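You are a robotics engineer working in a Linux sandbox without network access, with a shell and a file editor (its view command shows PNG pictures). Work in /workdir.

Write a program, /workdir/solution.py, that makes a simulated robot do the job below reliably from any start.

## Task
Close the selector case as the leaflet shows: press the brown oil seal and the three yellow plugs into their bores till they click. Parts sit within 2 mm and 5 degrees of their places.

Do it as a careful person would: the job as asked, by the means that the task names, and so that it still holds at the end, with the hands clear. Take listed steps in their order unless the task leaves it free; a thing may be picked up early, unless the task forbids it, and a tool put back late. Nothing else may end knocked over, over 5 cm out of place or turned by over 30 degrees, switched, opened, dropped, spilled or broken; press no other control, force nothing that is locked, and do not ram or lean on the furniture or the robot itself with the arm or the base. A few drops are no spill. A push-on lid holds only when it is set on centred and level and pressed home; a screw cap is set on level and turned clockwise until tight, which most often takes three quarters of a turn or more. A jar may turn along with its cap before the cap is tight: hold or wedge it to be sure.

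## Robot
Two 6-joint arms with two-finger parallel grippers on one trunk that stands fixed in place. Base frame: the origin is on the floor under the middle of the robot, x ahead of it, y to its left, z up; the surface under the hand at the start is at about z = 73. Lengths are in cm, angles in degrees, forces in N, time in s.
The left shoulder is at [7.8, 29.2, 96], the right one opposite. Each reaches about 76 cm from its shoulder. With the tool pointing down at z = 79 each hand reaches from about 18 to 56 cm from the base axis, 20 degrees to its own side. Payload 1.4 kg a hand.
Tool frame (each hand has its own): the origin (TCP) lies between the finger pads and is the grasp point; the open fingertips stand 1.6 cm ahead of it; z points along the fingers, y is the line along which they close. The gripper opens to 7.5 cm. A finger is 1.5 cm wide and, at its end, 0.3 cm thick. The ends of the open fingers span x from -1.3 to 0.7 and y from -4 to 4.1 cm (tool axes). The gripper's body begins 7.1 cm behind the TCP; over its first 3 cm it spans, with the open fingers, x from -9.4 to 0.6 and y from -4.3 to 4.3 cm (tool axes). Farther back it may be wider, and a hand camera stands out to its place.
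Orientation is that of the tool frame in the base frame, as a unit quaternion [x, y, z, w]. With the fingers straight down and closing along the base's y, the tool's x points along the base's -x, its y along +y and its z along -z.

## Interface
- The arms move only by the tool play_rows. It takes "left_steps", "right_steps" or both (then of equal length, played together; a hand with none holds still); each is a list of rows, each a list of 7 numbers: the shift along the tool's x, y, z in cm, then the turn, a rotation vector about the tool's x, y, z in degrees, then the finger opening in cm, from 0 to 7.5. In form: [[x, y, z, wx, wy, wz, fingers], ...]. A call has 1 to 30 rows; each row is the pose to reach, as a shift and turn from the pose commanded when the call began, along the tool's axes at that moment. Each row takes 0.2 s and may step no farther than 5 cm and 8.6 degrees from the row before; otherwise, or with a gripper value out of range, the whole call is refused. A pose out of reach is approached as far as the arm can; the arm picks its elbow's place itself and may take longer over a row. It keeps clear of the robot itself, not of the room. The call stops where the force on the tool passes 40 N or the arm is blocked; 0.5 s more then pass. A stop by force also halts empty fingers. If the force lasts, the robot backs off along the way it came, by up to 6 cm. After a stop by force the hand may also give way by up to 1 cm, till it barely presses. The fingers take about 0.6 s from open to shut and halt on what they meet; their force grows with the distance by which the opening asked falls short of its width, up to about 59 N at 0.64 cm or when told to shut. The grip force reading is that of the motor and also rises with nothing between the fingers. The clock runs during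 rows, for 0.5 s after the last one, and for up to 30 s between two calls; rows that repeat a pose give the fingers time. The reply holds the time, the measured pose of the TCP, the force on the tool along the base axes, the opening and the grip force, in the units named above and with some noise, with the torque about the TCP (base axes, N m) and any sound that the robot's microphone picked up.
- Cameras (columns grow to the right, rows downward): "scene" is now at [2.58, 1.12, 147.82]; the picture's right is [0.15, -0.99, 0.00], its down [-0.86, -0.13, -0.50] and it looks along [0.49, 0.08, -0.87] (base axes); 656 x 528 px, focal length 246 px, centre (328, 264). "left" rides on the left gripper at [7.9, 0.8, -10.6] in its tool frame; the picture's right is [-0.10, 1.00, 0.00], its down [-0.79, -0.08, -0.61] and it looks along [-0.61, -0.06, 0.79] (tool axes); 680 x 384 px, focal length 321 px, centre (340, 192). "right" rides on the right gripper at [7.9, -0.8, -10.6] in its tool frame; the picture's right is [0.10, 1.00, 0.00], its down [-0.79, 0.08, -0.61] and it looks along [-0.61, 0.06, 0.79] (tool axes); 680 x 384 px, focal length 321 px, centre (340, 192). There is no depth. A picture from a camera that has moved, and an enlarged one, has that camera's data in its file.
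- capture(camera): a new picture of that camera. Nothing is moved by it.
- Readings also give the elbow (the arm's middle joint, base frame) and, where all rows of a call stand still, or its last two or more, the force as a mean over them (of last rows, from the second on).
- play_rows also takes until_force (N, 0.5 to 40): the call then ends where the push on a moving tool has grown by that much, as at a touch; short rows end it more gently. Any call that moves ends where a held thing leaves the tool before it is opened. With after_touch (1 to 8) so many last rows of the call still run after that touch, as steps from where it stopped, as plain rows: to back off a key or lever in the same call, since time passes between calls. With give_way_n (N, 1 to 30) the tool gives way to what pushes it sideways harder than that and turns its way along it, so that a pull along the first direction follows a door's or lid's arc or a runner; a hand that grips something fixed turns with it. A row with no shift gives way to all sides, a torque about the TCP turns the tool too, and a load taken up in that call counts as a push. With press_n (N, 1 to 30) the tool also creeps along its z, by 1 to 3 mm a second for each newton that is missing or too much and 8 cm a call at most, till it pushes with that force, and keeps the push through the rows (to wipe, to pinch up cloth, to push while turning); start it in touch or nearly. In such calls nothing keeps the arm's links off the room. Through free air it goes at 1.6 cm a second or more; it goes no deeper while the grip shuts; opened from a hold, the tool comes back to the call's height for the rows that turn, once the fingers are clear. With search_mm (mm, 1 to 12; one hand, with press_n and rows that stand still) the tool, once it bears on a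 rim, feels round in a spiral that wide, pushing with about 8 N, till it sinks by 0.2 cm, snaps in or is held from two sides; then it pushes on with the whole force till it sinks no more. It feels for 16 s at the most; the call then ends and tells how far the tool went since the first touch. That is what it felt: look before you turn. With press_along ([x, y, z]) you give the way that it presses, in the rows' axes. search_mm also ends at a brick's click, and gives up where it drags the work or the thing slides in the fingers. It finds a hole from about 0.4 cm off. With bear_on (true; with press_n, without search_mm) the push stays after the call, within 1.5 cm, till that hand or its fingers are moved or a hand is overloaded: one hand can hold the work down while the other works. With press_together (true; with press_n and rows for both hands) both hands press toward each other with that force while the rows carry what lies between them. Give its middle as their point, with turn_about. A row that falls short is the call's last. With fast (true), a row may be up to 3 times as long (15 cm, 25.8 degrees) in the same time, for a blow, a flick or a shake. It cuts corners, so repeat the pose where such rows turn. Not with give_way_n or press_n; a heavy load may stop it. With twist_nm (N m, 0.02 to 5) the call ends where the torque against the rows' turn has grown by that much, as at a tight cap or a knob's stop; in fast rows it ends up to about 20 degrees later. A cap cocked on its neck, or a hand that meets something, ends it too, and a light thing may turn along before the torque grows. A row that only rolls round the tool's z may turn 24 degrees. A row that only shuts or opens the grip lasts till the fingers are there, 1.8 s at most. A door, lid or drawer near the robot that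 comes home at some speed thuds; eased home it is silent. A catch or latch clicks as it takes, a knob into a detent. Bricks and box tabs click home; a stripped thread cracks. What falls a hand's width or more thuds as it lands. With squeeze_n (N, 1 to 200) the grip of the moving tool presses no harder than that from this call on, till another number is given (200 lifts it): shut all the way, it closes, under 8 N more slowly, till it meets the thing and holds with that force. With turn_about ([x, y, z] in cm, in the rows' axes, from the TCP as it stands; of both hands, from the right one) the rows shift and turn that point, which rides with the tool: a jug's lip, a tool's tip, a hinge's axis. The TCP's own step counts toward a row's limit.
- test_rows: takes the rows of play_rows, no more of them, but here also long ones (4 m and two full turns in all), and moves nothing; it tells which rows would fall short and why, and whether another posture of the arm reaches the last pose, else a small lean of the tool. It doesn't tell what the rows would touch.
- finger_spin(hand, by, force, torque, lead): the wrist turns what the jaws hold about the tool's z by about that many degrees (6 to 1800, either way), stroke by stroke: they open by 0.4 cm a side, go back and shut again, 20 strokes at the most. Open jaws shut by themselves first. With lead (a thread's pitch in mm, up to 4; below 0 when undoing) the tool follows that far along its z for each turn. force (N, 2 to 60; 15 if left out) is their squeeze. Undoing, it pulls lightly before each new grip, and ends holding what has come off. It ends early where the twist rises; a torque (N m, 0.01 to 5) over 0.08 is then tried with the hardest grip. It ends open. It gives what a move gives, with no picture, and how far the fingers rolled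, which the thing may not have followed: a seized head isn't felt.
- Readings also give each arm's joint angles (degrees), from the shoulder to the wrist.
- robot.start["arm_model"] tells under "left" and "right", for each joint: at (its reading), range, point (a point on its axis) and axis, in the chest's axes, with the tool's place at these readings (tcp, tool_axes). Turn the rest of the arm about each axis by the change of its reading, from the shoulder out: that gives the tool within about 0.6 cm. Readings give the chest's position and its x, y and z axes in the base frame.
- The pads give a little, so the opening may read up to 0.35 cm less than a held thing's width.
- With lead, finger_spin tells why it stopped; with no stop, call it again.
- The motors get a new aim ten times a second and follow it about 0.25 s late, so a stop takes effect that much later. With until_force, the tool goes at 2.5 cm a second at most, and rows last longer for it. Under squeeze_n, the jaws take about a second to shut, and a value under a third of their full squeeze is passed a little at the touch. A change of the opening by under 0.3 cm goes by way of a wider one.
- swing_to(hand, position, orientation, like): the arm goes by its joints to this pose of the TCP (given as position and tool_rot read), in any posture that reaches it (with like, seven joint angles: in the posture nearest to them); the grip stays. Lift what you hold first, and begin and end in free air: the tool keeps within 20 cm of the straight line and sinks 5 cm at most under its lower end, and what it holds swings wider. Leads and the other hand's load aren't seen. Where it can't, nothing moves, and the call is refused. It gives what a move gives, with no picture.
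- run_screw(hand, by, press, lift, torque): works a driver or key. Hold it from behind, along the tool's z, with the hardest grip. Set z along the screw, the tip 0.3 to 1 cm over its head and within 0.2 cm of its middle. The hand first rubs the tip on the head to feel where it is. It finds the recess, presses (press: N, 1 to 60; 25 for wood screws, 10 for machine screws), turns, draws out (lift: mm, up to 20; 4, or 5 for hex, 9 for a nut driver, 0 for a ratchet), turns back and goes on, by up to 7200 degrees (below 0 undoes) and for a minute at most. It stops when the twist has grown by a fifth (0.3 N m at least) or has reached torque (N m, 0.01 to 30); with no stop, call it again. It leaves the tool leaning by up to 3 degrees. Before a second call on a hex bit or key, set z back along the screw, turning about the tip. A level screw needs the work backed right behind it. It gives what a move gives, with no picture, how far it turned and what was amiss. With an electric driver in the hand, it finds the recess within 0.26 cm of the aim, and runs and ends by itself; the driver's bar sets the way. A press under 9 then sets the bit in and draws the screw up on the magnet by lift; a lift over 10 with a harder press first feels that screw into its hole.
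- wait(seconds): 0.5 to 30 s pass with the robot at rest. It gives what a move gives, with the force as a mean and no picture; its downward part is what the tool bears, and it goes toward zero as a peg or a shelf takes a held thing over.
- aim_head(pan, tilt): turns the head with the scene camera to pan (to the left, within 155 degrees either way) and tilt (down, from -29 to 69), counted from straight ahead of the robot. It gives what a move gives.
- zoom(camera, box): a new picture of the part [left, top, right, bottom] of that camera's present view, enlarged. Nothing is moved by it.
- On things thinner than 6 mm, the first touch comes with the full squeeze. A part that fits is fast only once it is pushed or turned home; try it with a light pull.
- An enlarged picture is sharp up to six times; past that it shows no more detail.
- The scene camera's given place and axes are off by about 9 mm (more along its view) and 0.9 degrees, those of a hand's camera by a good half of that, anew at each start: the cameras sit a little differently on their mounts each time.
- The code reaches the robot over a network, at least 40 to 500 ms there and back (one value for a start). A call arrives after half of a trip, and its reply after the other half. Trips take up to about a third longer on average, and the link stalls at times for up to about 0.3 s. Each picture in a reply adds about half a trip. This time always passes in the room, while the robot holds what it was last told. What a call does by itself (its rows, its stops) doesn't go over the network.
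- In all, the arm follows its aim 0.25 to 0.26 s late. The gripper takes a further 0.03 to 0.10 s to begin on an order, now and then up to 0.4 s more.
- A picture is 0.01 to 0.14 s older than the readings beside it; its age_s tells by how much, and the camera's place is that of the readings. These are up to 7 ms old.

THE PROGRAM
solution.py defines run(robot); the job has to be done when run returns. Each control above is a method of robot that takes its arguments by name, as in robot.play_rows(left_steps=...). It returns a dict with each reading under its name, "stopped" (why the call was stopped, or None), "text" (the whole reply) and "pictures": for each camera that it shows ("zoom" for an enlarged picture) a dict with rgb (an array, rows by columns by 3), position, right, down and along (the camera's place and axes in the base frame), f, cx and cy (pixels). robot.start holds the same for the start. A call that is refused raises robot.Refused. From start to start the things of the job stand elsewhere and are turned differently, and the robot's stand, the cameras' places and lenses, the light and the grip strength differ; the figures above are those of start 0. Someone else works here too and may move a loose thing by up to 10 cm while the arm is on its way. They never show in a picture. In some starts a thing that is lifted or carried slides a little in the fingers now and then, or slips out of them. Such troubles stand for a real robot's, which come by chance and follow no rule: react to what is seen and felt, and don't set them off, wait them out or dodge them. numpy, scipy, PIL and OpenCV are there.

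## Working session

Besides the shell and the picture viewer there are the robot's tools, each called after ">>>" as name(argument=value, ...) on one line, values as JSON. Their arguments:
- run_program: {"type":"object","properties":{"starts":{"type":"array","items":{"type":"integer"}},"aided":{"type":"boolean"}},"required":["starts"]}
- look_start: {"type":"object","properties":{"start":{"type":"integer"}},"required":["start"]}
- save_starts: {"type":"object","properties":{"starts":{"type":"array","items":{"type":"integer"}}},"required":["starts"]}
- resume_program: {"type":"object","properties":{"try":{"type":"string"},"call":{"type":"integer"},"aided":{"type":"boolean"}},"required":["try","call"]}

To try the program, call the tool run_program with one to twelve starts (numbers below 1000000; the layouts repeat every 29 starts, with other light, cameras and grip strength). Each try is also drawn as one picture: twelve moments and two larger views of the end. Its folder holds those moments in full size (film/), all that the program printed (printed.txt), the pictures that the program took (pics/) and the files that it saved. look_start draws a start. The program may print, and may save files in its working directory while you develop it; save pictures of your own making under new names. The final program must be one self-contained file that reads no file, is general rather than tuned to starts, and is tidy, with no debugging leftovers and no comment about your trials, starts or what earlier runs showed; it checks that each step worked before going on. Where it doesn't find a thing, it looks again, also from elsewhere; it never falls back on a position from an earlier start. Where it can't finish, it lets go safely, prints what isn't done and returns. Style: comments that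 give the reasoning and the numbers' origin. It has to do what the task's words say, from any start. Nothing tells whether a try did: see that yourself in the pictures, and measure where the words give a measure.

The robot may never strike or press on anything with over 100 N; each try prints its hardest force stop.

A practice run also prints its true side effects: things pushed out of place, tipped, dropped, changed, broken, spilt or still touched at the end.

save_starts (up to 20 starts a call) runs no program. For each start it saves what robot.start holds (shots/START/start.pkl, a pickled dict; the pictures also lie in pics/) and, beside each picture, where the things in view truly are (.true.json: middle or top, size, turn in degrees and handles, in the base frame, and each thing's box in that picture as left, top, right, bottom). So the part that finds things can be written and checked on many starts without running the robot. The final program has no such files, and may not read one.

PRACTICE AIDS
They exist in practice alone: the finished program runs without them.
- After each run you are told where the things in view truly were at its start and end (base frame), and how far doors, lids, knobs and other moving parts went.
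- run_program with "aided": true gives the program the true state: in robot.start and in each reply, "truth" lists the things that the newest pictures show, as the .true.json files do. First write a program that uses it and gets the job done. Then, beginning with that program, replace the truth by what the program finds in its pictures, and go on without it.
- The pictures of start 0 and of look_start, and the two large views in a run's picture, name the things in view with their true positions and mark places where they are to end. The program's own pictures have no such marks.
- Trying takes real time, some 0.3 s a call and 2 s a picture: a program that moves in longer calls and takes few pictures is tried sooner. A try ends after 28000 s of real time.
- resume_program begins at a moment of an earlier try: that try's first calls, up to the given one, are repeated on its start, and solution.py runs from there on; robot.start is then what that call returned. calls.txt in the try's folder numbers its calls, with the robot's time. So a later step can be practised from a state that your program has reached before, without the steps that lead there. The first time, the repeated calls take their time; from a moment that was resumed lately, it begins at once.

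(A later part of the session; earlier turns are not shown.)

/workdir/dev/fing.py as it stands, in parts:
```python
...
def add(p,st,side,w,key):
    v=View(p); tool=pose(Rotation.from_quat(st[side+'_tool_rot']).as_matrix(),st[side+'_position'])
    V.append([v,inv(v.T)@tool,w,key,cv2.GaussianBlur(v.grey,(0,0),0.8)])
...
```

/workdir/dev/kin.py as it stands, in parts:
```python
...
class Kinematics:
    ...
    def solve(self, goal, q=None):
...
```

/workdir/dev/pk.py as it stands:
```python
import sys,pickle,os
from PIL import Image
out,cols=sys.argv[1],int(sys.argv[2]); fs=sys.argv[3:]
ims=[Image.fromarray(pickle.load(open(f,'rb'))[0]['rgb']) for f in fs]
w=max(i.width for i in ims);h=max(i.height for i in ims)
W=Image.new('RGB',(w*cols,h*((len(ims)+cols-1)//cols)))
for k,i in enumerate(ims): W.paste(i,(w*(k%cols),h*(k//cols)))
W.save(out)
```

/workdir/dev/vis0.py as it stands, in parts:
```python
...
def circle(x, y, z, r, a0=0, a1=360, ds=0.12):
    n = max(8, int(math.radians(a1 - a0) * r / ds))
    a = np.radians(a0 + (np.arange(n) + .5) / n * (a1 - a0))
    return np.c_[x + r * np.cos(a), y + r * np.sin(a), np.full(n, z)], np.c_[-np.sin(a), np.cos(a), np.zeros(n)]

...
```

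View /workdir/pics/z.png

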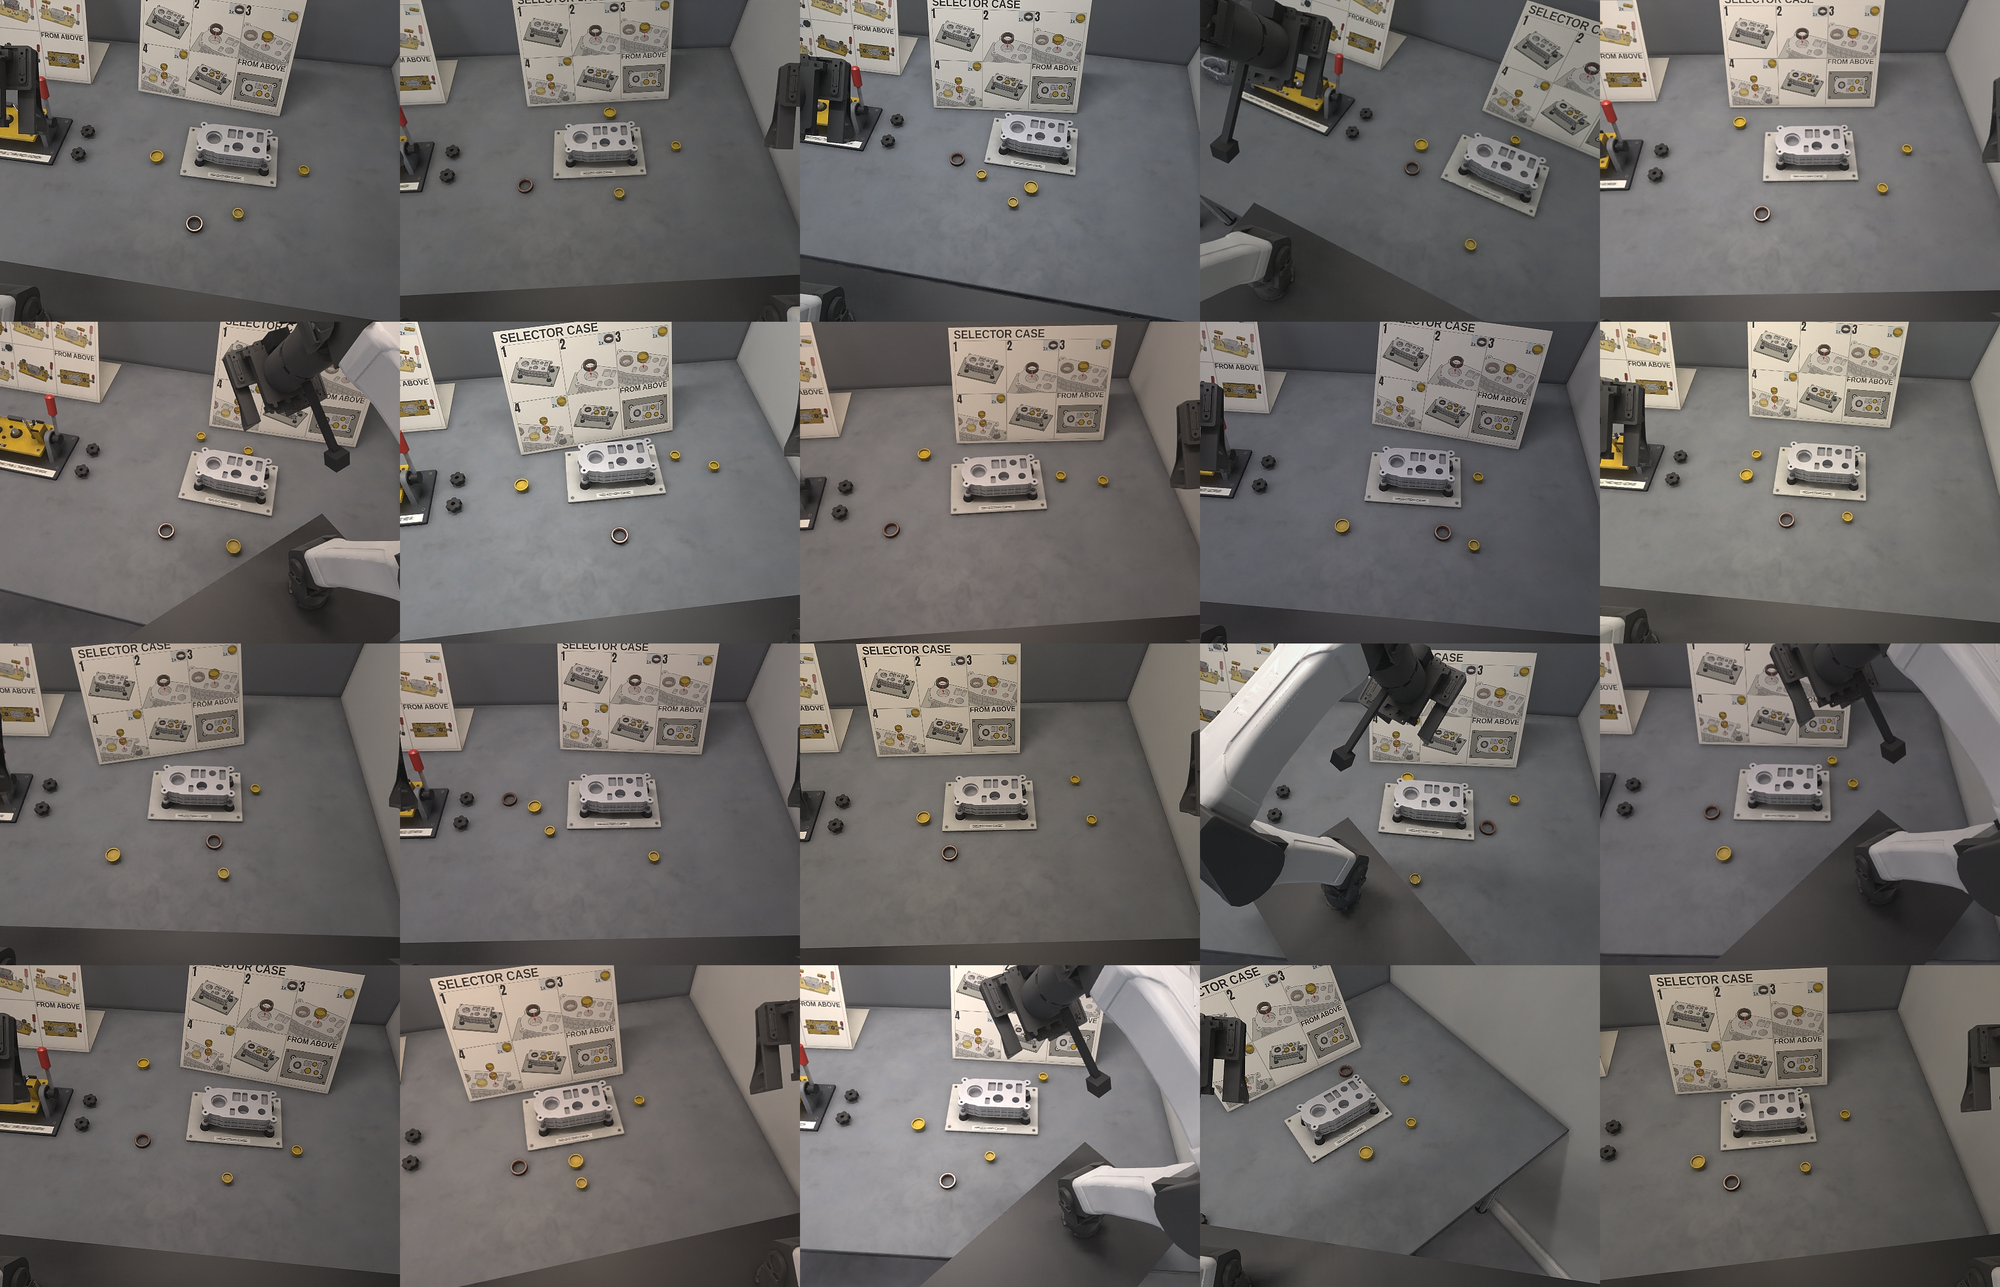

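```bash
cd /workdir/dev; R=../runs/004_start0; python pk.py ../pics/z.png 3 $R/P_narr_{0,1,2,3}.pkl "$R/P_oil _0.pkl" "$R/P_oil _1.pkl" "$R/P_oil _2.pkl" $R/P_wide_0.pkl $R/F_left_7.5.pkl
```

```text
(no output)
```

View /workdir/pics/z.png

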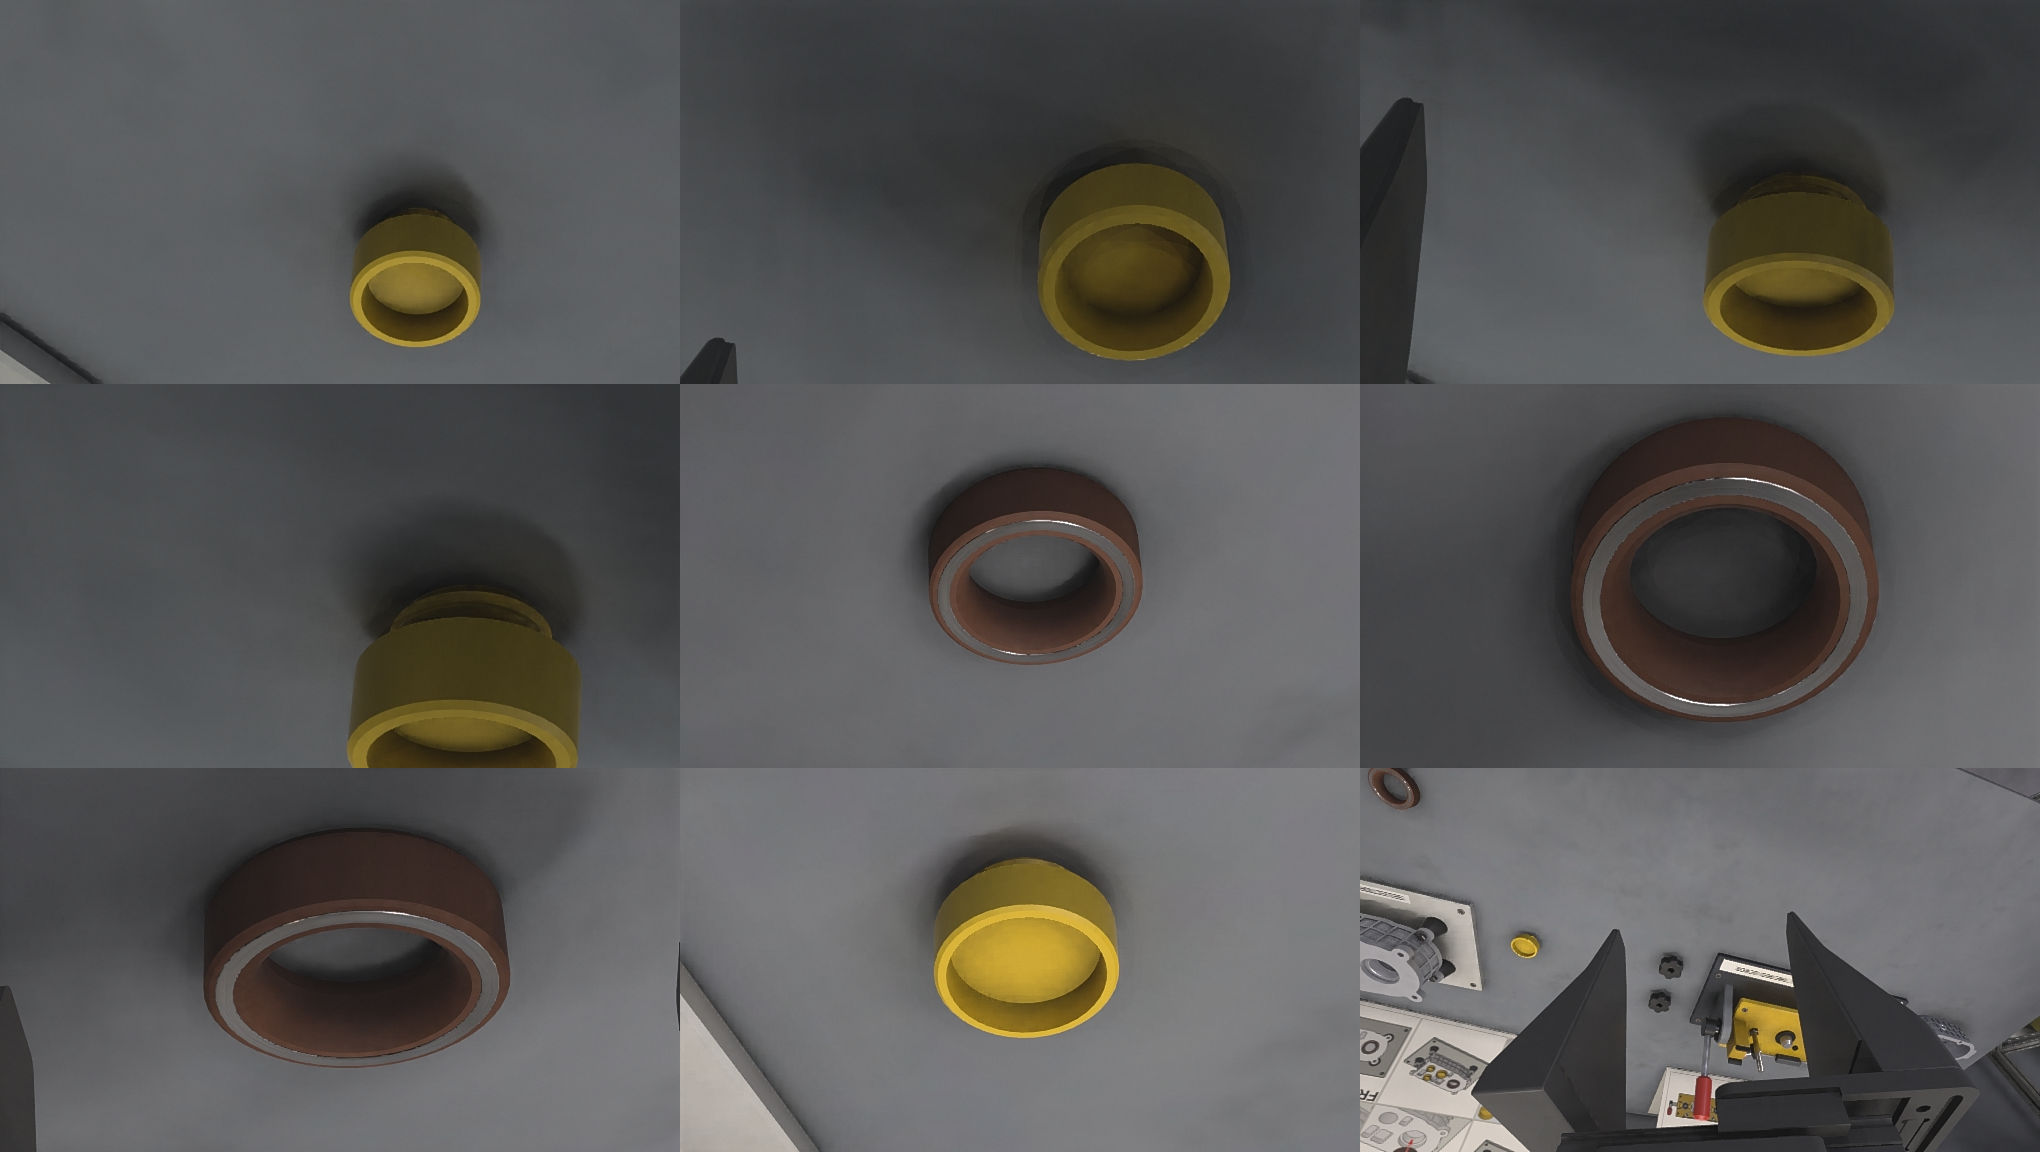

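```bash
mkdir -p /workdir/src; cd /workdir/src; cat > a_geo.py <<'E'
import math
from collections import namedtuple

import cv2
import numpy as np
from scipy.ndimage import map_coordinates, maximum_filter
from scipy.spatial.transform import Rotation

UP = np.array([0.0, 0.0, 1.0])


def unit(v):
    v = np.asarray(v, float)
    return v / np.linalg.norm(v, axis=-1, keepdims=True)


def rot(degrees):
    return cv2.Rodrigues(np.radians(np.asarray(degrees, float)))[0]


def rotvec(R):
    return np.degrees(Rotation.from_matrix(R).as_rotvec())


def turn_between(a, b):
    """The shortest rotation that takes direction a to direction b."""
    axis = np.cross(a, b)
    size = np.linalg.norm(axis)
    return rot(axis / max(size, 1e-9) * math.degrees(math.atan2(size, a @ b)))


def angle_between(a, b):
    return math.degrees(math.atan2(np.linalg.norm(np.cross(a, b)), a @ b))


def nearest_rotation(M):
    u, _, vt = np.linalg.svd(np.asarray(M, float))
    return u @ vt


def pose(R, p):
    T = np.eye(4)
    T[:3, :3], T[:3, 3] = R, p
    return T


def inv(T):
    return pose(T[:3, :3].T, -T[:3, :3].T @ T[:3, 3])


def apply(T, points):
    return np.asarray(points, float) @ T[:3, :3].T + T[:3, 3]


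def shifted(T, by):
    return pose(T[:3, :3], T[:3, 3] + by)


def tool_axes(heading, lean):
    """The fingers lean from straight down toward `heading`, and close level."""
    return rot([0, 0, heading]) @ rot([0, -lean, 0]) @ np.diag([-1.0, 1.0, -1.0])
E
cat > b_vis.py <<'E'


class View:
    """One picture and its camera; `gain` is that camera's colour cast."""

    def __init__(self, rgb, f, centre, T, gain):
        self.rgb, self.f, self.centre, self.T, self.gain = rgb, f, np.asarray(centre, float), T, gain
        self.size = np.array(rgb.shape[1::-1])
        self.layers = {}

    @classmethod
    def of(cls, picture, gain=None):
        rgb = np.asarray(picture["rgb"], np.float32)
        if gain is None:  # table and walls are grey, so the median colour is the cast
            some = rgb[::4, ::4].reshape(-1, 3) + 1
            gain = np.median(some / some.mean(1, keepdims=True), 0)
        axes = nearest_rotation(np.array([picture[k] for k in ("right", "down", "along")]).T)
        # The given centre counts from the picture's corner, arrays from the first pixel's middle.
        centre = picture["cx"] - 0.5, picture["cy"] - 0.5
        return cls(rgb, float(picture["f"]), centre, pose(axes, picture["position"]), gain)

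    def layer(self, name):
        if name not in self.layers:
            weights = np.float32(LAYERS[name] / self.gain)
            self.layers[name] = cv2.GaussianBlur(self.rgb @ weights, (0, 0), 0.8)
        return self.layers[name]

    def project(self, points):
        return self.centre + self.f * points[..., :2] / np.maximum(points[..., 2:], 0.1)

    def rays(self, pixels):
        xy = (np.asarray(pixels, float) - self.centre) / self.f
        return np.concatenate([xy, np.ones_like(xy[..., :1])], -1)

    def inside(self, pixels, border=2):
        return np.all((pixels >= border) & (pixels < self.size - 1 - border), -1)

    def squared_to(self, plane, half, px_per_cm):
        """The picture as taken from the same spot straight down on the frame `plane`."""
        T = pose(plane[:3, :3] @ np.diag([1.0, -1.0, -1.0]), self.T[:3, 3])
        middle = apply(inv(T), plane[:3, 3])
        n = int(2 * half * px_per_cm)
        f, centre = px_per_cm * middle[2], n / 2 - px_per_cm * middle[:2]
        flat = View(np.empty((n, n, 3)), f, centre, T, self.gain)
        rays = flat.rays(np.dstack(np.meshgrid(np.arange(n), np.arange(n))))
        source = np.float32(self.project(100 * rays @ T[:3, :3].T @ self.T[:3, :3]))
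        flat.rgb = cv2.remap(self.rgb, source, None, cv2.INTER_LINEAR)
        return flat


LAYERS = {"grey": np.array([1, 1, 1]) / 3, "yellow": np.array([0.5, 0.5, -1]), "brown": np.array([2, -1, -1])}

# Points on a thing's edges, the edge's direction there, and the layer that shows the edge.
# Seen along the direction, that layer is higher on the left than on the right.
Outline = namedtuple("Outline", "points tangents layer")
Fit = namedtuple("Fit", "T share error")


def arc(x, y, z, r, count, start=0, span=360, layer="grey", way=1):
    """An arc whose inside is the higher side; with way -1, the lower."""
    a = np.radians(start + (np.arange(count) + 0.5) / count * span)
    points = np.c_[x + r * np.cos(a), y + r * np.sin(a), np.zeros(count) + z]
    return Outline(points, way * np.c_[-np.sin(a), np.cos(a), np.zeros(count)], np.full(count, layer, "U6"))


def stretch(a, b, count, layer="grey"):
    a, b = np.array(a, float), np.array(b, float)
    points = a + ((np.arange(count) + 0.5) / count)[:, None] * (b - a)
    return Outline(points, np.tile(unit(b - a), (count, 1)), np.full(count, layer, "U6"))


def joined(pieces):
    return Outline(*(np.concatenate(column) for column in zip(*pieces)))


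def only(outline, keep):
    return Outline(*(column[keep] for column in outline))


def drawn(view, T, outline):
    """Where the outline's points fall in the picture, and the way its layer should rise there."""
    pixels = view.project(apply(T, outline.points))
    step = view.project(apply(T, outline.points + 0.01 * outline.tangents)) - pixels
    return pixels, unit(np.c_[step[:, 1], -step[:, 0]] + 1e-12)


def find_edges(view, outline, pixels, normals, reach):
    """For each point the best rise within `reach` pixels along its normal: offset and height."""
    s = np.arange(-reach - 1, reach + 1.01, 0.5)
    profile = np.zeros((len(pixels), len(s)))
    for name in set(outline.layer):
        k = outline.layer == name
        for side in (-1.5, 0, 1.5):  # three lines side by side average out the grain
            at = pixels[k] + side * normals[k, ::-1] * [-1, 1]
            at = at[:, None] + s[:, None] * normals[k, None]
            profile[k] += map_coordinates(view.layer(name), [at[..., 1], at[..., 0]], order=1, mode="nearest") / 3
    rise = (profile[:, 3:] + profile[:, 2:-1] - profile[:, 1:-2] - profile[:, :-3]) / 2
    s = (s[2:-3] + s[3:-2]) / 2
    before, here, after = rise[:, :-2], rise[:, 1:-1], rise[:, 2:]
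    peak = (here >= before) & (here >= after) & (here > 0)
    merit = np.sqrt(np.where(peak, here, 0)) * np.exp(-(s / reach) ** 2)
    k = np.arange(len(pixels)), merit.argmax(1)
    curve = np.minimum(before[k] - 2 * here[k] + after[k], -1e-6)
    offset = s[k[1]] + np.clip(0.25 * (before[k] - after[k]) / curve, -0.5, 0.5)
    return offset, np.where(peak[k] & view.inside(pixels), here[k], 0)


def solve_pose(view, T, points, targets, normals, scale, prior, sigma):
    """Robust Gauss-Newton for the pose that puts each point on its edge.

    `sigma` tells how far (cm, degrees) it may plausibly be from the pose `prior`."""
    stiffness = (scale / np.repeat(sigma, 3)) ** 2
    for _ in range(6):
        X = apply(T, points)
        miss = np.sum((view.project(X) - targets) * normals, 1)
        slope = view.f * np.c_[normals, -np.sum(normals * X[:, :2], 1) / X[:, 2]] / X[:, 2:]
        J = np.c_[slope, np.radians(np.cross(X - T[:3, 3], slope))]
        weight = 1 / (1 + (miss / scale) ** 2)
        off = np.r_[T[:3, 3] - prior[:3, 3], rotvec(T[:3, :3] @ prior[:3, :3].T)]
        step = -np.linalg.solve(J.T * weight @ J + np.diag(stiffness), J.T @ (weight * miss) + stiffness * off)
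        T = pose(rot(step[3:]) @ T[:3, :3], T[:3, 3] + step[:3])
    return T, miss


def refine(view, T, outline, sigma, reaches=(8, 5, 3, 2, 2)):
    """Pull the outline onto the picture's edges; `share` is how much of it lies on one."""
    prior = T
    for reach in reaches:
        pixels, normals = drawn(view, T, outline)
        offset, height = find_edges(view, outline, pixels, normals, reach)
        ok = height > 1.5  # grey levels a pixel; the grain stays below that
        if ok.sum() < 20:
            return Fit(T, 0.0, 9.0)
        targets = pixels + offset[:, None] * normals
        T, miss = solve_pose(view, T, outline.points[ok], targets[ok], normals[ok], max(0.4, reach / 5), prior, sigma)
    in_view = max(view.inside(pixels).sum(), 0.6 * len(pixels))
    return Fit(T, np.sum(np.abs(miss) < 0.8) / in_view, np.median(np.abs(miss)))


def search(view, guesses, outline, reach, sigma, keep=3):
    """Slide the outline, drawn at each guessed pose, by up to `reach` pixels; refine the best matches."""
    # Shrunk till the thing is some 70 pixels wide, the match forgives a few percent in shape.
    shrink = max(1.0, np.ptp(drawn(view, guesses[0], outline)[0], axis=0).max() / 70)
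    names = sorted(set(outline.layer))
    fields = []
    for name in names:
        small = cv2.resize(view.layer(name), None, fx=1 / shrink, fy=1 / shrink, interpolation=cv2.INTER_AREA)
        slope = np.dstack([cv2.Sobel(small, cv2.CV_32F, *d, scale=1 / 8) for d in ((1, 0), (0, 1))])
        fields.append(cv2.GaussianBlur(slope / (np.linalg.norm(slope, axis=2, keepdims=True) + 4), (0, 0), 0.7))
    field, r = np.dstack(fields), int(reach / shrink) + 1
    matches = []
    for T in guesses:
        pixels, normals = drawn(view, T, outline)
        near = view.inside(pixels, -reach)
        if near.sum() < 20:
            continue
        cells = np.round((pixels[near] + 0.5) / shrink - 0.5).astype(int)
        low, size = cells.min(0), np.ptp(cells, axis=0) + 1
        stamp = np.zeros((size[1], size[0], field.shape[2]), np.float32)
        column = 2 * np.searchsorted(names, outline.layer[near])
        for k in (0, 1):
            np.add.at(stamp, (cells[:, 1] - low[1], cells[:, 0] - low[0], column + k), normals[near, k])
        window = cv2.warpAffine(field, np.float32([[1, 0, r - low[0]], [0, 1, r - low[1]]]), tuple(size + 2 * r))
        _, score, _, at = cv2.minMaxLoc(cv2.matchTemplate(window, stamp, cv2.TM_CCORR))
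        matches.append((score, T, pixels + (np.array(at) - r) * shrink, normals))
    fits = [Fit(guesses[0], 0.0, 9.0)]
    for _, T, targets, normals in sorted(matches, key=lambda m: -m[0])[:keep]:
        middle = view.project(T[:3, 3]) + np.mean(targets - drawn(view, T, outline)[0], 0)
        T = pose(T[:3, :3], view.rays(middle) * T[2, 3])
        T, _ = solve_pose(view, T, outline.points, targets, normals, 3 * shrink, T, (10, sigma[1]))
        fits.append(refine(view, T, outline, sigma, (round(2 * shrink + 2), round(shrink + 2), 3, 2, 2)))
    return max(fits, key=lambda fit: fit.share)


def variants(T, scales, rolls=(0,)):
    """The pose nearer and farther, and rolled about the line of sight."""
    return [pose(rot(unit(T[:3, 3]) * roll) @ T[:3, :3], T[:3, 3] * scale) for scale in scales for roll in rolls]
E
cat > c_models.py <<'E'


TABLE_Z = 73.0
CASE_HEIGHT = 7.35
SCALE = 1.013
BORES = {"seal": (-4.969, 0.1, 1.981), "wide": (0.9, -1.853, 1.294), "far": (3.444, 2.055, 0.90), "near": (5.205, -2.054, 0.903)}
BORES = {k: tuple(SCALE * x for x in v) for k, v in BORES.items()}


def case_outline():
    pieces = [arc(x / SCALE, y / SCALE, 0, r / SCALE, int(50 * r), way=-1) for x, y, r in BORES.values()]
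    for x, y, start in ((-7.895, 3.631, 30), (7.947, 3.614, -60), (-7.914, -3.41, 140), (7.946, -3.818, -130)):
        pieces += [arc(x, y, 0, 0.32, 20, way=-1), arc(x, y, 0, 0.871, 25, start, 190)]
    for x0, x1, y0, y1 in ((-1.839, 0.126, 0.486, 3.233), (0.511, 1.788, 0.483, 3.231),
                           (5.1, 6.678, 0.083, 3.224), (-2.237, -1.057, -3.716, -1.657)):
        c = 0.35  # the pockets' round corners are left out
        pieces += [stretch((x1 - c, y0, 0), (x0 + c, y0, 0), 8), stretch((x1, y1 - c, 0), (x1, y0 + c, 0), 16),
                   stretch((x0 + c, y1, 0), (x1 - c, y1, 0), 8), stretch((x0, y0 + c, 0), (x0, y1 - c, 0), 16)]
    pieces += [stretch((-3.2, -4.397, 0), (6, -4.397, 0), 50), stretch((6, 4.204, 0), (-3.2, 4.204, 0), 50),
               stretch((7.551, -2.5, 0), (7.551, 2.4, 0), 30), arc(-4.948, 0.098, 0, 4.115, 30, 150, 60)]
    o = joined(pieces)
    return o._replace(points=o.points * SCALE)


CASE = case_outline()

Part = namedtuple("Part", "name layer radius height head rim")
SEAL = Part("oil seal", "brown", 2.0, 1.2, 1.0, (1.62, 1.85))
WIDE = Part("wide plug", "yellow", 1.7, 1.7, 0.95, (1.48,))
NARROW = Part("narrow plug", "yellow", 1.25, 1.7, 0.95, (1.03,))
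CHAMFER = 0.08


def facing(T):
    """The same round thing (camera frame), with its x turned toward the camera."""
    y = unit(np.cross(T[:3, 3], T[:3, 2]))
    return pose(np.c_[np.cross(y, T[:3, 2]), y, T[:3, 2]], T[:3, 3])


def part_outline(part, T):
    """A part's edges as they show at the pose T, which faces the camera."""
    eye, R = inv(T)[:3, 3], part.radius
    ring = arc(0, 0, 0, 1, 96, layer=part.layer)
    # The silhouette is, all round, the corner of the profile that stands out the most.
    profile = np.array([(R - CHAMFER, 0), (R, -CHAMFER), (R, -part.head)])
    along = ring.points[:, :1] * eye[0]
    r, z = profile[np.argmax((profile[:, 0] - along) / (eye[2] - profile[:, 1]), 1)].T
    pieces = [ring._replace(points=np.c_[ring.points[:, :2] * r[:, None], z]), arc(0, 0, -CHAMFER, R, 30, -70, 140)]
    if eye[0] > 2 * R:
        x = R * R / eye[0]
        y = math.sqrt(R * R - x * x)
        top, bottom = -0.2, 0.1 - part.head
        pieces += [stretch((x, y, bottom), (x, y, top), 14, part.layer), stretch((x, -y, top), (x, -y, bottom), 14, part.layer)]
    if part is SEAL:
        pieces += [arc(0, 0, 0, part.rim[0], 72, layer="brown"), arc(0, 0, 0, part.rim[1], 72, layer="brown", way=-1)]
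    else:
        pieces.append(arc(0, 0, 0, part.rim[0], 72, 60, 240, way=-1))
    return joined(pieces)


def finger_outline(opening):
    """The edges of both dark fingers in the tool frame."""
    pad = [(0.65, 0, 1.6), (-0.454, 0, 1.6), (-1.726, 0, 0.143), (-3.344, 0, -3.0)]
    back = [(0.65, 0.314, 1.4), (0.65, 0.779, -1.041), (0.65, 2.065, -4.0)]
    one = joined([stretch(pad[0], pad[1], 10), stretch(pad[1], pad[2], 14), stretch(pad[2], pad[3], 24),
                  stretch(back[1], back[0], 20), stretch(back[2], back[1], 24),
                  stretch((0.65, 0.22, 1.54), (0.65, 0.04, 1.54), 6)])
    points = one.points + [0, opening / 2, 0]
    return joined([Outline(points * [1, s, 1], -one.tangents * [s, 1, s], one.layer) for s in (1, -1)])
E
cat > /workdir/dev/lib.py <<'E'
import pickle,glob,json,time,sys,os
for _f in sorted(glob.glob('/workdir/src/[a-d]_*.py')): exec(compile(open(_f).read(),_f,'exec'))
np.set_printoptions(linewidth=200,suppress=True,precision=2)
def load(f,gain=None):
    p,st=pickle.load(open(f,'rb')); return View.of(p,gain),st
def draw(view,items,name=None,scale=1):
    im=cv2.resize(np.uint8(np.clip(view.rgb,0,255)),None,fx=scale,fy=scale,interpolation=cv2.INTER_CUBIC)
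    for k,(T,o) in enumerate(items):
        for u in (view.project(apply(T,o.points))+.5)*scale-.5:
            if np.all(np.abs(u)<1e4): cv2.circle(im,(int(round(u[0]*16)),int(round(u[1]*16))),10,[(255,0,0),(0,255,255),(0,255,0),(255,0,255),(0,0,255)][k%5],-1,cv2.LINE_AA,4)
    if name: cv2.imwrite(name,im[...,::-1])
    return im
def sheet(ims,cols,name='/workdir/pics/z.png',width=2000):
    h=max(i.shape[0] for i in ims);w=max(i.shape[1] for i in ims)
    W=np.zeros((h*((len(ims)+cols-1)//cols),w*cols,3),np.uint8)
    for k,i in enumerate(ims): W[k//cols*h:k//cols*h+i.shape[0],k%cols*w:k%cols*w+i.shape[1]]=i
    if W.shape[1]>width: W=cv2.resize(W,None,fx=width/W.shape[1],fy=width/W.shape[1],interpolation=cv2.INTER_AREA)
    cv2.imwrite(name,W[...,::-1])
def survey_dir(s): return f'/workdir/runs/00{8 if s<10 else 9}_start{s}/'
E
cd ../dev; cat > t11.py <<'E'
from lib import *
ims=[];out={}
for s in range(20):
    v0,st=load(survey_dir(s)+'s0.pkl'); v,st=load(survey_dir(s)+'s1.pkl',v0.gain)
    t0=time.time()
    pan=st['head pan, tilt'][0]
    mid=rot([0,0,pan])@[52,0,TABLE_Z+CASE_HEIGHT]
    flat=v.squared_to(pose(np.eye(3),mid),42,4)
    g=[inv(flat.T)@pose(rot([0,0,a]),mid) for a in range(0,360,6)]
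    f=search(flat,g,CASE,140,(1,1))
    T=flat.T@f.T
    f2=refine(v,inv(v.T)@T,CASE,(3,2),(3,2,2))
    T=v.T@f2.T; out[s]=T
    print(s,'%.2f %.2f %.2f'%(f.share,f2.share,f2.error),T[:3,3],rotvec(T[:3,:3]),'%.1fs'%(time.time()-t0))
    ims.append(draw(v,[(f2.T,CASE)]))
sheet(ims,5); pickle.dump(out,open('cases.pkl','wb'))
E
python t11.py
```

```text
0 0.99 1.00 0.15 [53.    0.58 81.68] [ -0.27  -0.41 -89.92] 4.1s
1 1.00 0.99 0.17 [55.06 -3.31 79.77] [  0.24  -0.6  -90.25] 3.9s
2 0.99 0.99 0.15 [57.94  1.76 79.92] [  0.33   0.2  -89.36] 3.8s
3 1.00 0.99 0.18 [53.34  0.96 80.71] [  0.14   0.34 -90.51] 3.9s
4 0.99 0.99 0.19 [53.09 -3.54 80.87] [ -0.01  -0.08 -89.71] 4.1s
5 0.99 0.99 0.16 [ 39.26 -36.24  80.22] [  -0.09   -0.3  -134.19] 4.0s
6 0.97 0.99 0.16 [ 51.91 -10.1   83.8 ] [ -0.08  -0.05 -89.98] 3.8s
7 0.99 0.99 0.16 [51.07 -1.9  80.56] [ -0.62   0.91 -88.44] 3.8s
8 0.99 0.99 0.15 [52.32  0.73 81.83] [ -0.47   0.18 -89.92] 4.2s
9 1.00 0.99 0.17 [55.21 -0.67 80.36] [  0.06  -0.99 -90.2 ] 4.3s
10 1.00 0.99 0.18 [54.16  0.78 81.03] [  0.35  -0.12 -91.4 ] 4.0s
11 0.99 1.00 0.16 [52.91 -4.91 79.56] [ -0.94   0.65 -90.02] 3.7s
12 0.99 0.99 0.15 [52.23  1.14 79.7 ] [ -0.44   0.25 -89.91] 4.1s
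13 0.99 0.99 0.17 [36.09 37.89 79.82] [ -0.83   0.36 -44.77] 4.2s
14 0.98 0.99 0.22 [ 39.77 -36.81  83.18] [   1.24   -1.1  -134.27] 4.1s
15 0.99 0.99 0.15 [53.62 -3.33 81.94] [  0.06  -0.42 -89.49] 4.2s
16 1.00 0.99 0.17 [52.83 -4.65 83.49] [  0.67  -1.01 -89.64] 2.9s
17 0.98 0.99 0.20 [ 42.69 -39.37  81.19] [  -0.24   -0.3  -134.34] 3.4s
18 0.99 0.98 0.12 [51.1  24.67 81.35] [ -0.12  -0.04 -44.39] 4.7s
19 1.00 0.99 0.15 [53.15  0.74 81.66] [  0.89   0.18 -90.7 ] 4.3s
```

```bash
cd /workdir/dev; cat > t12.py <<'E'
from lib import *
cases=pickle.load(open('cases.pkl','rb'))
def level(T,eye):
    d=T[:3,3]-eye
    p=T[:3,3]+d/d[2]*(TABLE_Z+CASE_HEIGHT-T[2,3])
    return pose(turn_between(T[:3,2],UP)@T[:3,:3],p)
ims=[]
for s in range(20):
    v0,st=load(survey_dir(s)+'s0.pkl'); v,st=load(survey_dir(s)+'s1.pkl',v0.gain)
    C=level(cases[s],v.T[:3,3]); v.T=C@inv(cases[s])@v.T
    plane=shifted(C,[0,0,1.3-CASE_HEIGHT])
    flat=v.squared_to(plane,40,5)
    grey=flat.layer('grey'); y=flat.layer('yellow')/(grey+10); b=flat.layer('brown')/(grey+10)
    tr={}
    for f in glob.glob(f'../shots/{s}/pics/*.true.json'):
        j=json.load(open(f))
        for t in (j if isinstance(j,list) else j.get('things',[])):
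            if 'plug' in t['name'] or 'seal' in t['name']: tr[tuple(t['centre'])]=t['name'][:4]
    n,lab,stt,cen=cv2.connectedComponentsWithStats(cv2.morphologyEx(np.uint8(b>0.25),cv2.MORPH_CLOSE,np.ones((5,5))))
    row=[]
    for k in range(1,n):
        P=apply(flat.T,flat.rays(cen[k])*(flat.T[2,3]-plane[2,3]))
        c=min(tr,key=lambda c:np.hypot(*(P[:2]-c[:2])))
        if np.hypot(*(P[:2]-c[:2]))<4:
            m=lab==k
            row.append(f"{tr[c]} {P[:2]-c[:2]} L{apply(inv(C),c)[:2].round(0)} a{stt[k,4]/25:.1f} y{y[m].mean():.2f} b{b[m].mean():.2f}")
    print(s,C[:2,3],' | '.join(row))
    ims.append(np.uint8(np.clip(np.dstack([b*200,y*200,grey*0.6]),0,255)))
sheet(ims,5)
E
python t12.py
```

```text
0 [54.    0.57] narr [ 0.31 -0.36] L[17. -3.] a7.7 y0.60 b0.84 | wide [ 0.29 -0.67] L[-20.  -4.] a12.8 y0.62 b0.88 | narr [ 0.41 -0.54] L[  2. -17.] a7.0 y0.51 b0.73 | oil  [ 0.26 -0.54] L[ -7. -21.] a4.3 y0.15 b0.37
1 [54.62 -3.28] wide [0.78 0.63] L[ 4. 12.] a14.0 y0.63 b0.91 | narr [0.82 0.78] L[21. -1.] a8.3 y0.58 b0.82 | oil  [0.78 0.47] L[-19. -11.] a8.6 y0.15 b0.39 | narr [1.04 0.69] L[  5. -14.] a7.5 y0.51 b0.74
2 [57.59  1.76] oil  [-1.56  0.27] L[-19.  -7.] a8.7 y0.15 b0.41 | narr [-1.12  0.44] L[-12. -11.] a7.1 y0.49 b0.72 | wide [-0.97  0.5 ] L[  1. -13.] a12.0 y0.54 b0.79 | narr [-0.95  0.45] L[ -3. -17.] a7.0 y0.45 b0.66
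3 [53.61  0.95] narr [-0.23 -0.18] L[ 1. 12.] a8.2 y0.57 b0.82 | wide [ 0.12 -0.26] L[-21.  -1.] a13.2 y0.62 b0.88 | oil  [-0.21 -0.36] L[-20.  -9.] a8.0 y0.14 b0.38 | narr [0.08 0.05] L[  0. -21.] a6.8 y0.47 b0.69
4 [53.47 -3.56] wide [-0.47  0.26] L[-19.  11.] a13.7 y0.64 b0.91 | narr [-0.12  0.62] L[26.  1.] a8.0 y0.59 b0.84 | narr [-0.07  0.39] L[ 17. -10.] a7.5 y0.56 b0.80 | oil  [0.5  0.46] L[-12. -17.] a2.8 y0.14 b0.38 | oil  [-2.06 -0.2 ] L[-12. -17.] a0.9 y0.11 b0.29
5 [ 39.19 -36.18] narr [0.27 1.26] L[-10.  14.] a8.7 y0.59 b0.85 | narr [0.53 1.1 ] L[ 4. 11.] a7.7 y0.58 b0.83 | oil  [0.84 0.53] L[-12. -17.] a3.1 y0.16 b0.42 | wide [0.38 0.69] L[  4. -18.] a11.9 y0.51 b0.76 | oil  [-1.65  1.35] L[-12. -17.] a1.4 y0.13 b0.35
6 [ 54.53 -10.59] narr [ 0.79 -1.57] L[14.  2.] a7.8 y0.61 b0.85 | wide [ 0.87 -1.85] L[-25.  -3.] a12.4 y0.62 b0.85 | narr [ 0.79 -1.51] L[23. -2.] a8.0 y0.62 b0.87 | oil  [ 0.9  -1.78] L[ -3. -19.] a4.2 y0.15 b0.40
7 [51.21 -1.9 ] wide [-3.13  2.07] L[-18.  14.] a13.2 y0.66 b0.92 | narr [-2.05  2.18] L[18.  3.] a7.9 y0.57 b0.81 | narr [-1.8  2.2] L[29.  1.] a7.8 y0.58 b0.82 | oil  [-3.43  1.36] L[-25.  -8.] a6.3 y0.15 b0.40
8 [53.41  0.73] narr [-0.26 -0.23] L[15.  1.] a7.6 y0.57 b0.81 | wide [-0.14 -0.51] L[-17. -15.] a11.8 y0.52 b0.76 | oil  [-0.51 -0.3 ] L[  7. -15.] a7.3 y0.14 b0.36 | narr [-0.08 -0.31] L[ 14. -18.] a7.0 y0.50 b0.73
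9 [55.21 -0.67] narr [ 1.57 -1.93] L[-20.   2.] a8.3 y0.59 b0.84 | wide [ 1.63 -1.92] L[-22.  -5.] a13.0 y0.63 b0.89 | narr [ 1.56 -1.64] L[  5. -15.] a7.5 y0.52 b0.75 | oil  [ 1.39 -1.81] L[-10. -17.] a5.9 y0.15 b0.39
10 [54.68  0.78] narr [ 0.65 -0.23] L[15.  1.] a7.6 y0.58 b0.82 | oil  [ 0.8  -0.11] L[  4. -15.] a5.6 y0.14 b0.37 | wide [ 1.68 -0.05] L[-19. -20.] a11.9 y0.52 b0.76 | narr [1.03 0.2 ] L[  7. -23.] a6.8 y0.45 b0.66
11 [52.33 -4.86] oil  [-1.72 -1.32] L[-29.   3.] a9.4 y0.16 b0.44 | wide [-1.29 -1.13] L[-22.   0.] a12.7 y0.61 b0.87 | narr [-1.28 -1.09] L[-18.  -7.] a7.1 y0.52 b0.75 | narr [-1.2  -0.92] L[  8. -15.] a7.2 y0.51 b0.73
12 [51.76  1.13] narr [-2.01  0.27] L[23.  9.] a8.1 y0.60 b0.85 | wide [-1.9 -0.1] L[-17.  -2.] a12.6 y0.58 b0.83 | narr [-1.82  0.17] L[26. -4.] a7.6 y0.57 b0.82 | oil  [-2.13 -0.14] L[-10. -12.] a6.7 y0.15 b0.39
13 [35.81 37.64] wide [-1.01 -0.79] L[-6. 11.] a9.2 y0.59 b0.87 | narr [-1.54 -1.01] L[22.  7.] a8.2 y0.62 b0.88 | oil  [-1.76 -1.09] L[15. -2.] a9.7 y0.16 b0.43 | narr [-1.16 -1.06] L[ -2. -18.] a6.8 y0.44 b0.66
14 [ 41.46 -38.18] narr [ 2.88 -0.86] L[14.  8.] a8.3 y0.59 b0.84 | narr [ 2.9  -0.95] L[19.  0.] a8.0 y0.57 b0.81 | oil  [ 2.09 -0.92] L[-17.  -8.] a7.8 y0.14 b0.39 | wide [ 2.51 -1.25] L[-13. -20.] a12.0 y0.51 b0.75
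15 [54.83 -3.43] wide [0.74 0.49] L[-27.  15.] a14.0 y0.68 b0.94 | narr [1.29 0.48] L[ 15. -10.] a7.5 y0.57 b0.81 | oil  [0.67 0.05] L[-23. -10.] a8.6 y0.15 b0.40 | narr [1.21 0.33] L[ -1. -19.] a7.0 y0.47 b0.69
16 [55.25 -4.8 ] narr [ 1.57 -0.67] L[17. -1.] a8.1 y0.58 b0.82 | oil  [ 1.2  -1.18] L[-16. -13.] a6.9 y0.15 b0.39 | wide [ 1.65 -0.96] L[ -3. -15.] a12.4 y0.54 b0.78 | narr [ 1.76 -1.06] L[ -2. -21.] a6.9 y0.46 b0.68
17 [ 43.21 -39.79] narr [1.1  1.01] L[14. 11.] a8.6 y0.60 b0.85 | wide [0.56 0.86] L[-18.  -7.] a12.7 y0.62 b0.86 | narr [0.84 0.68] L[  1. -15.] a7.0 y0.49 b0.70 | oil  [1.37 0.35] L[ -9. -22.] a2.2 y0.16 b0.42 | oil  [-1.19  1.5 ] L[ -9. -22.] a0.7 y0.11 b0.31
18 [51.82 25.02] oil  [-0.2   0.37] L[10. 12.] a11.1 y0.18 b0.49 | narr [0.42 0.71] L[21. -1.] a8.2 y0.62 b0.86 | wide [0.59 0.37] L[ -1. -14.] a12.2 y0.57 b0.82 | narr [0.63 0.57] L[ 13. -14.] a7.6 y0.58 b0.82
19 [54.13  0.77] narr [ 0.13 -0.19] L[19. -1.] a7.8 y0.59 b0.83 | wide [ 0.74 -0.34] L[-18. -11.] a12.2 y0.58 b0.83 | narr [ 0.44 -0.1 ] L[  7. -15.] a7.0 y0.50 b0.72 | oil  [ 0.38 -0.3 ] L[-10. -17.] a5.8 y0.15 b0.38
```

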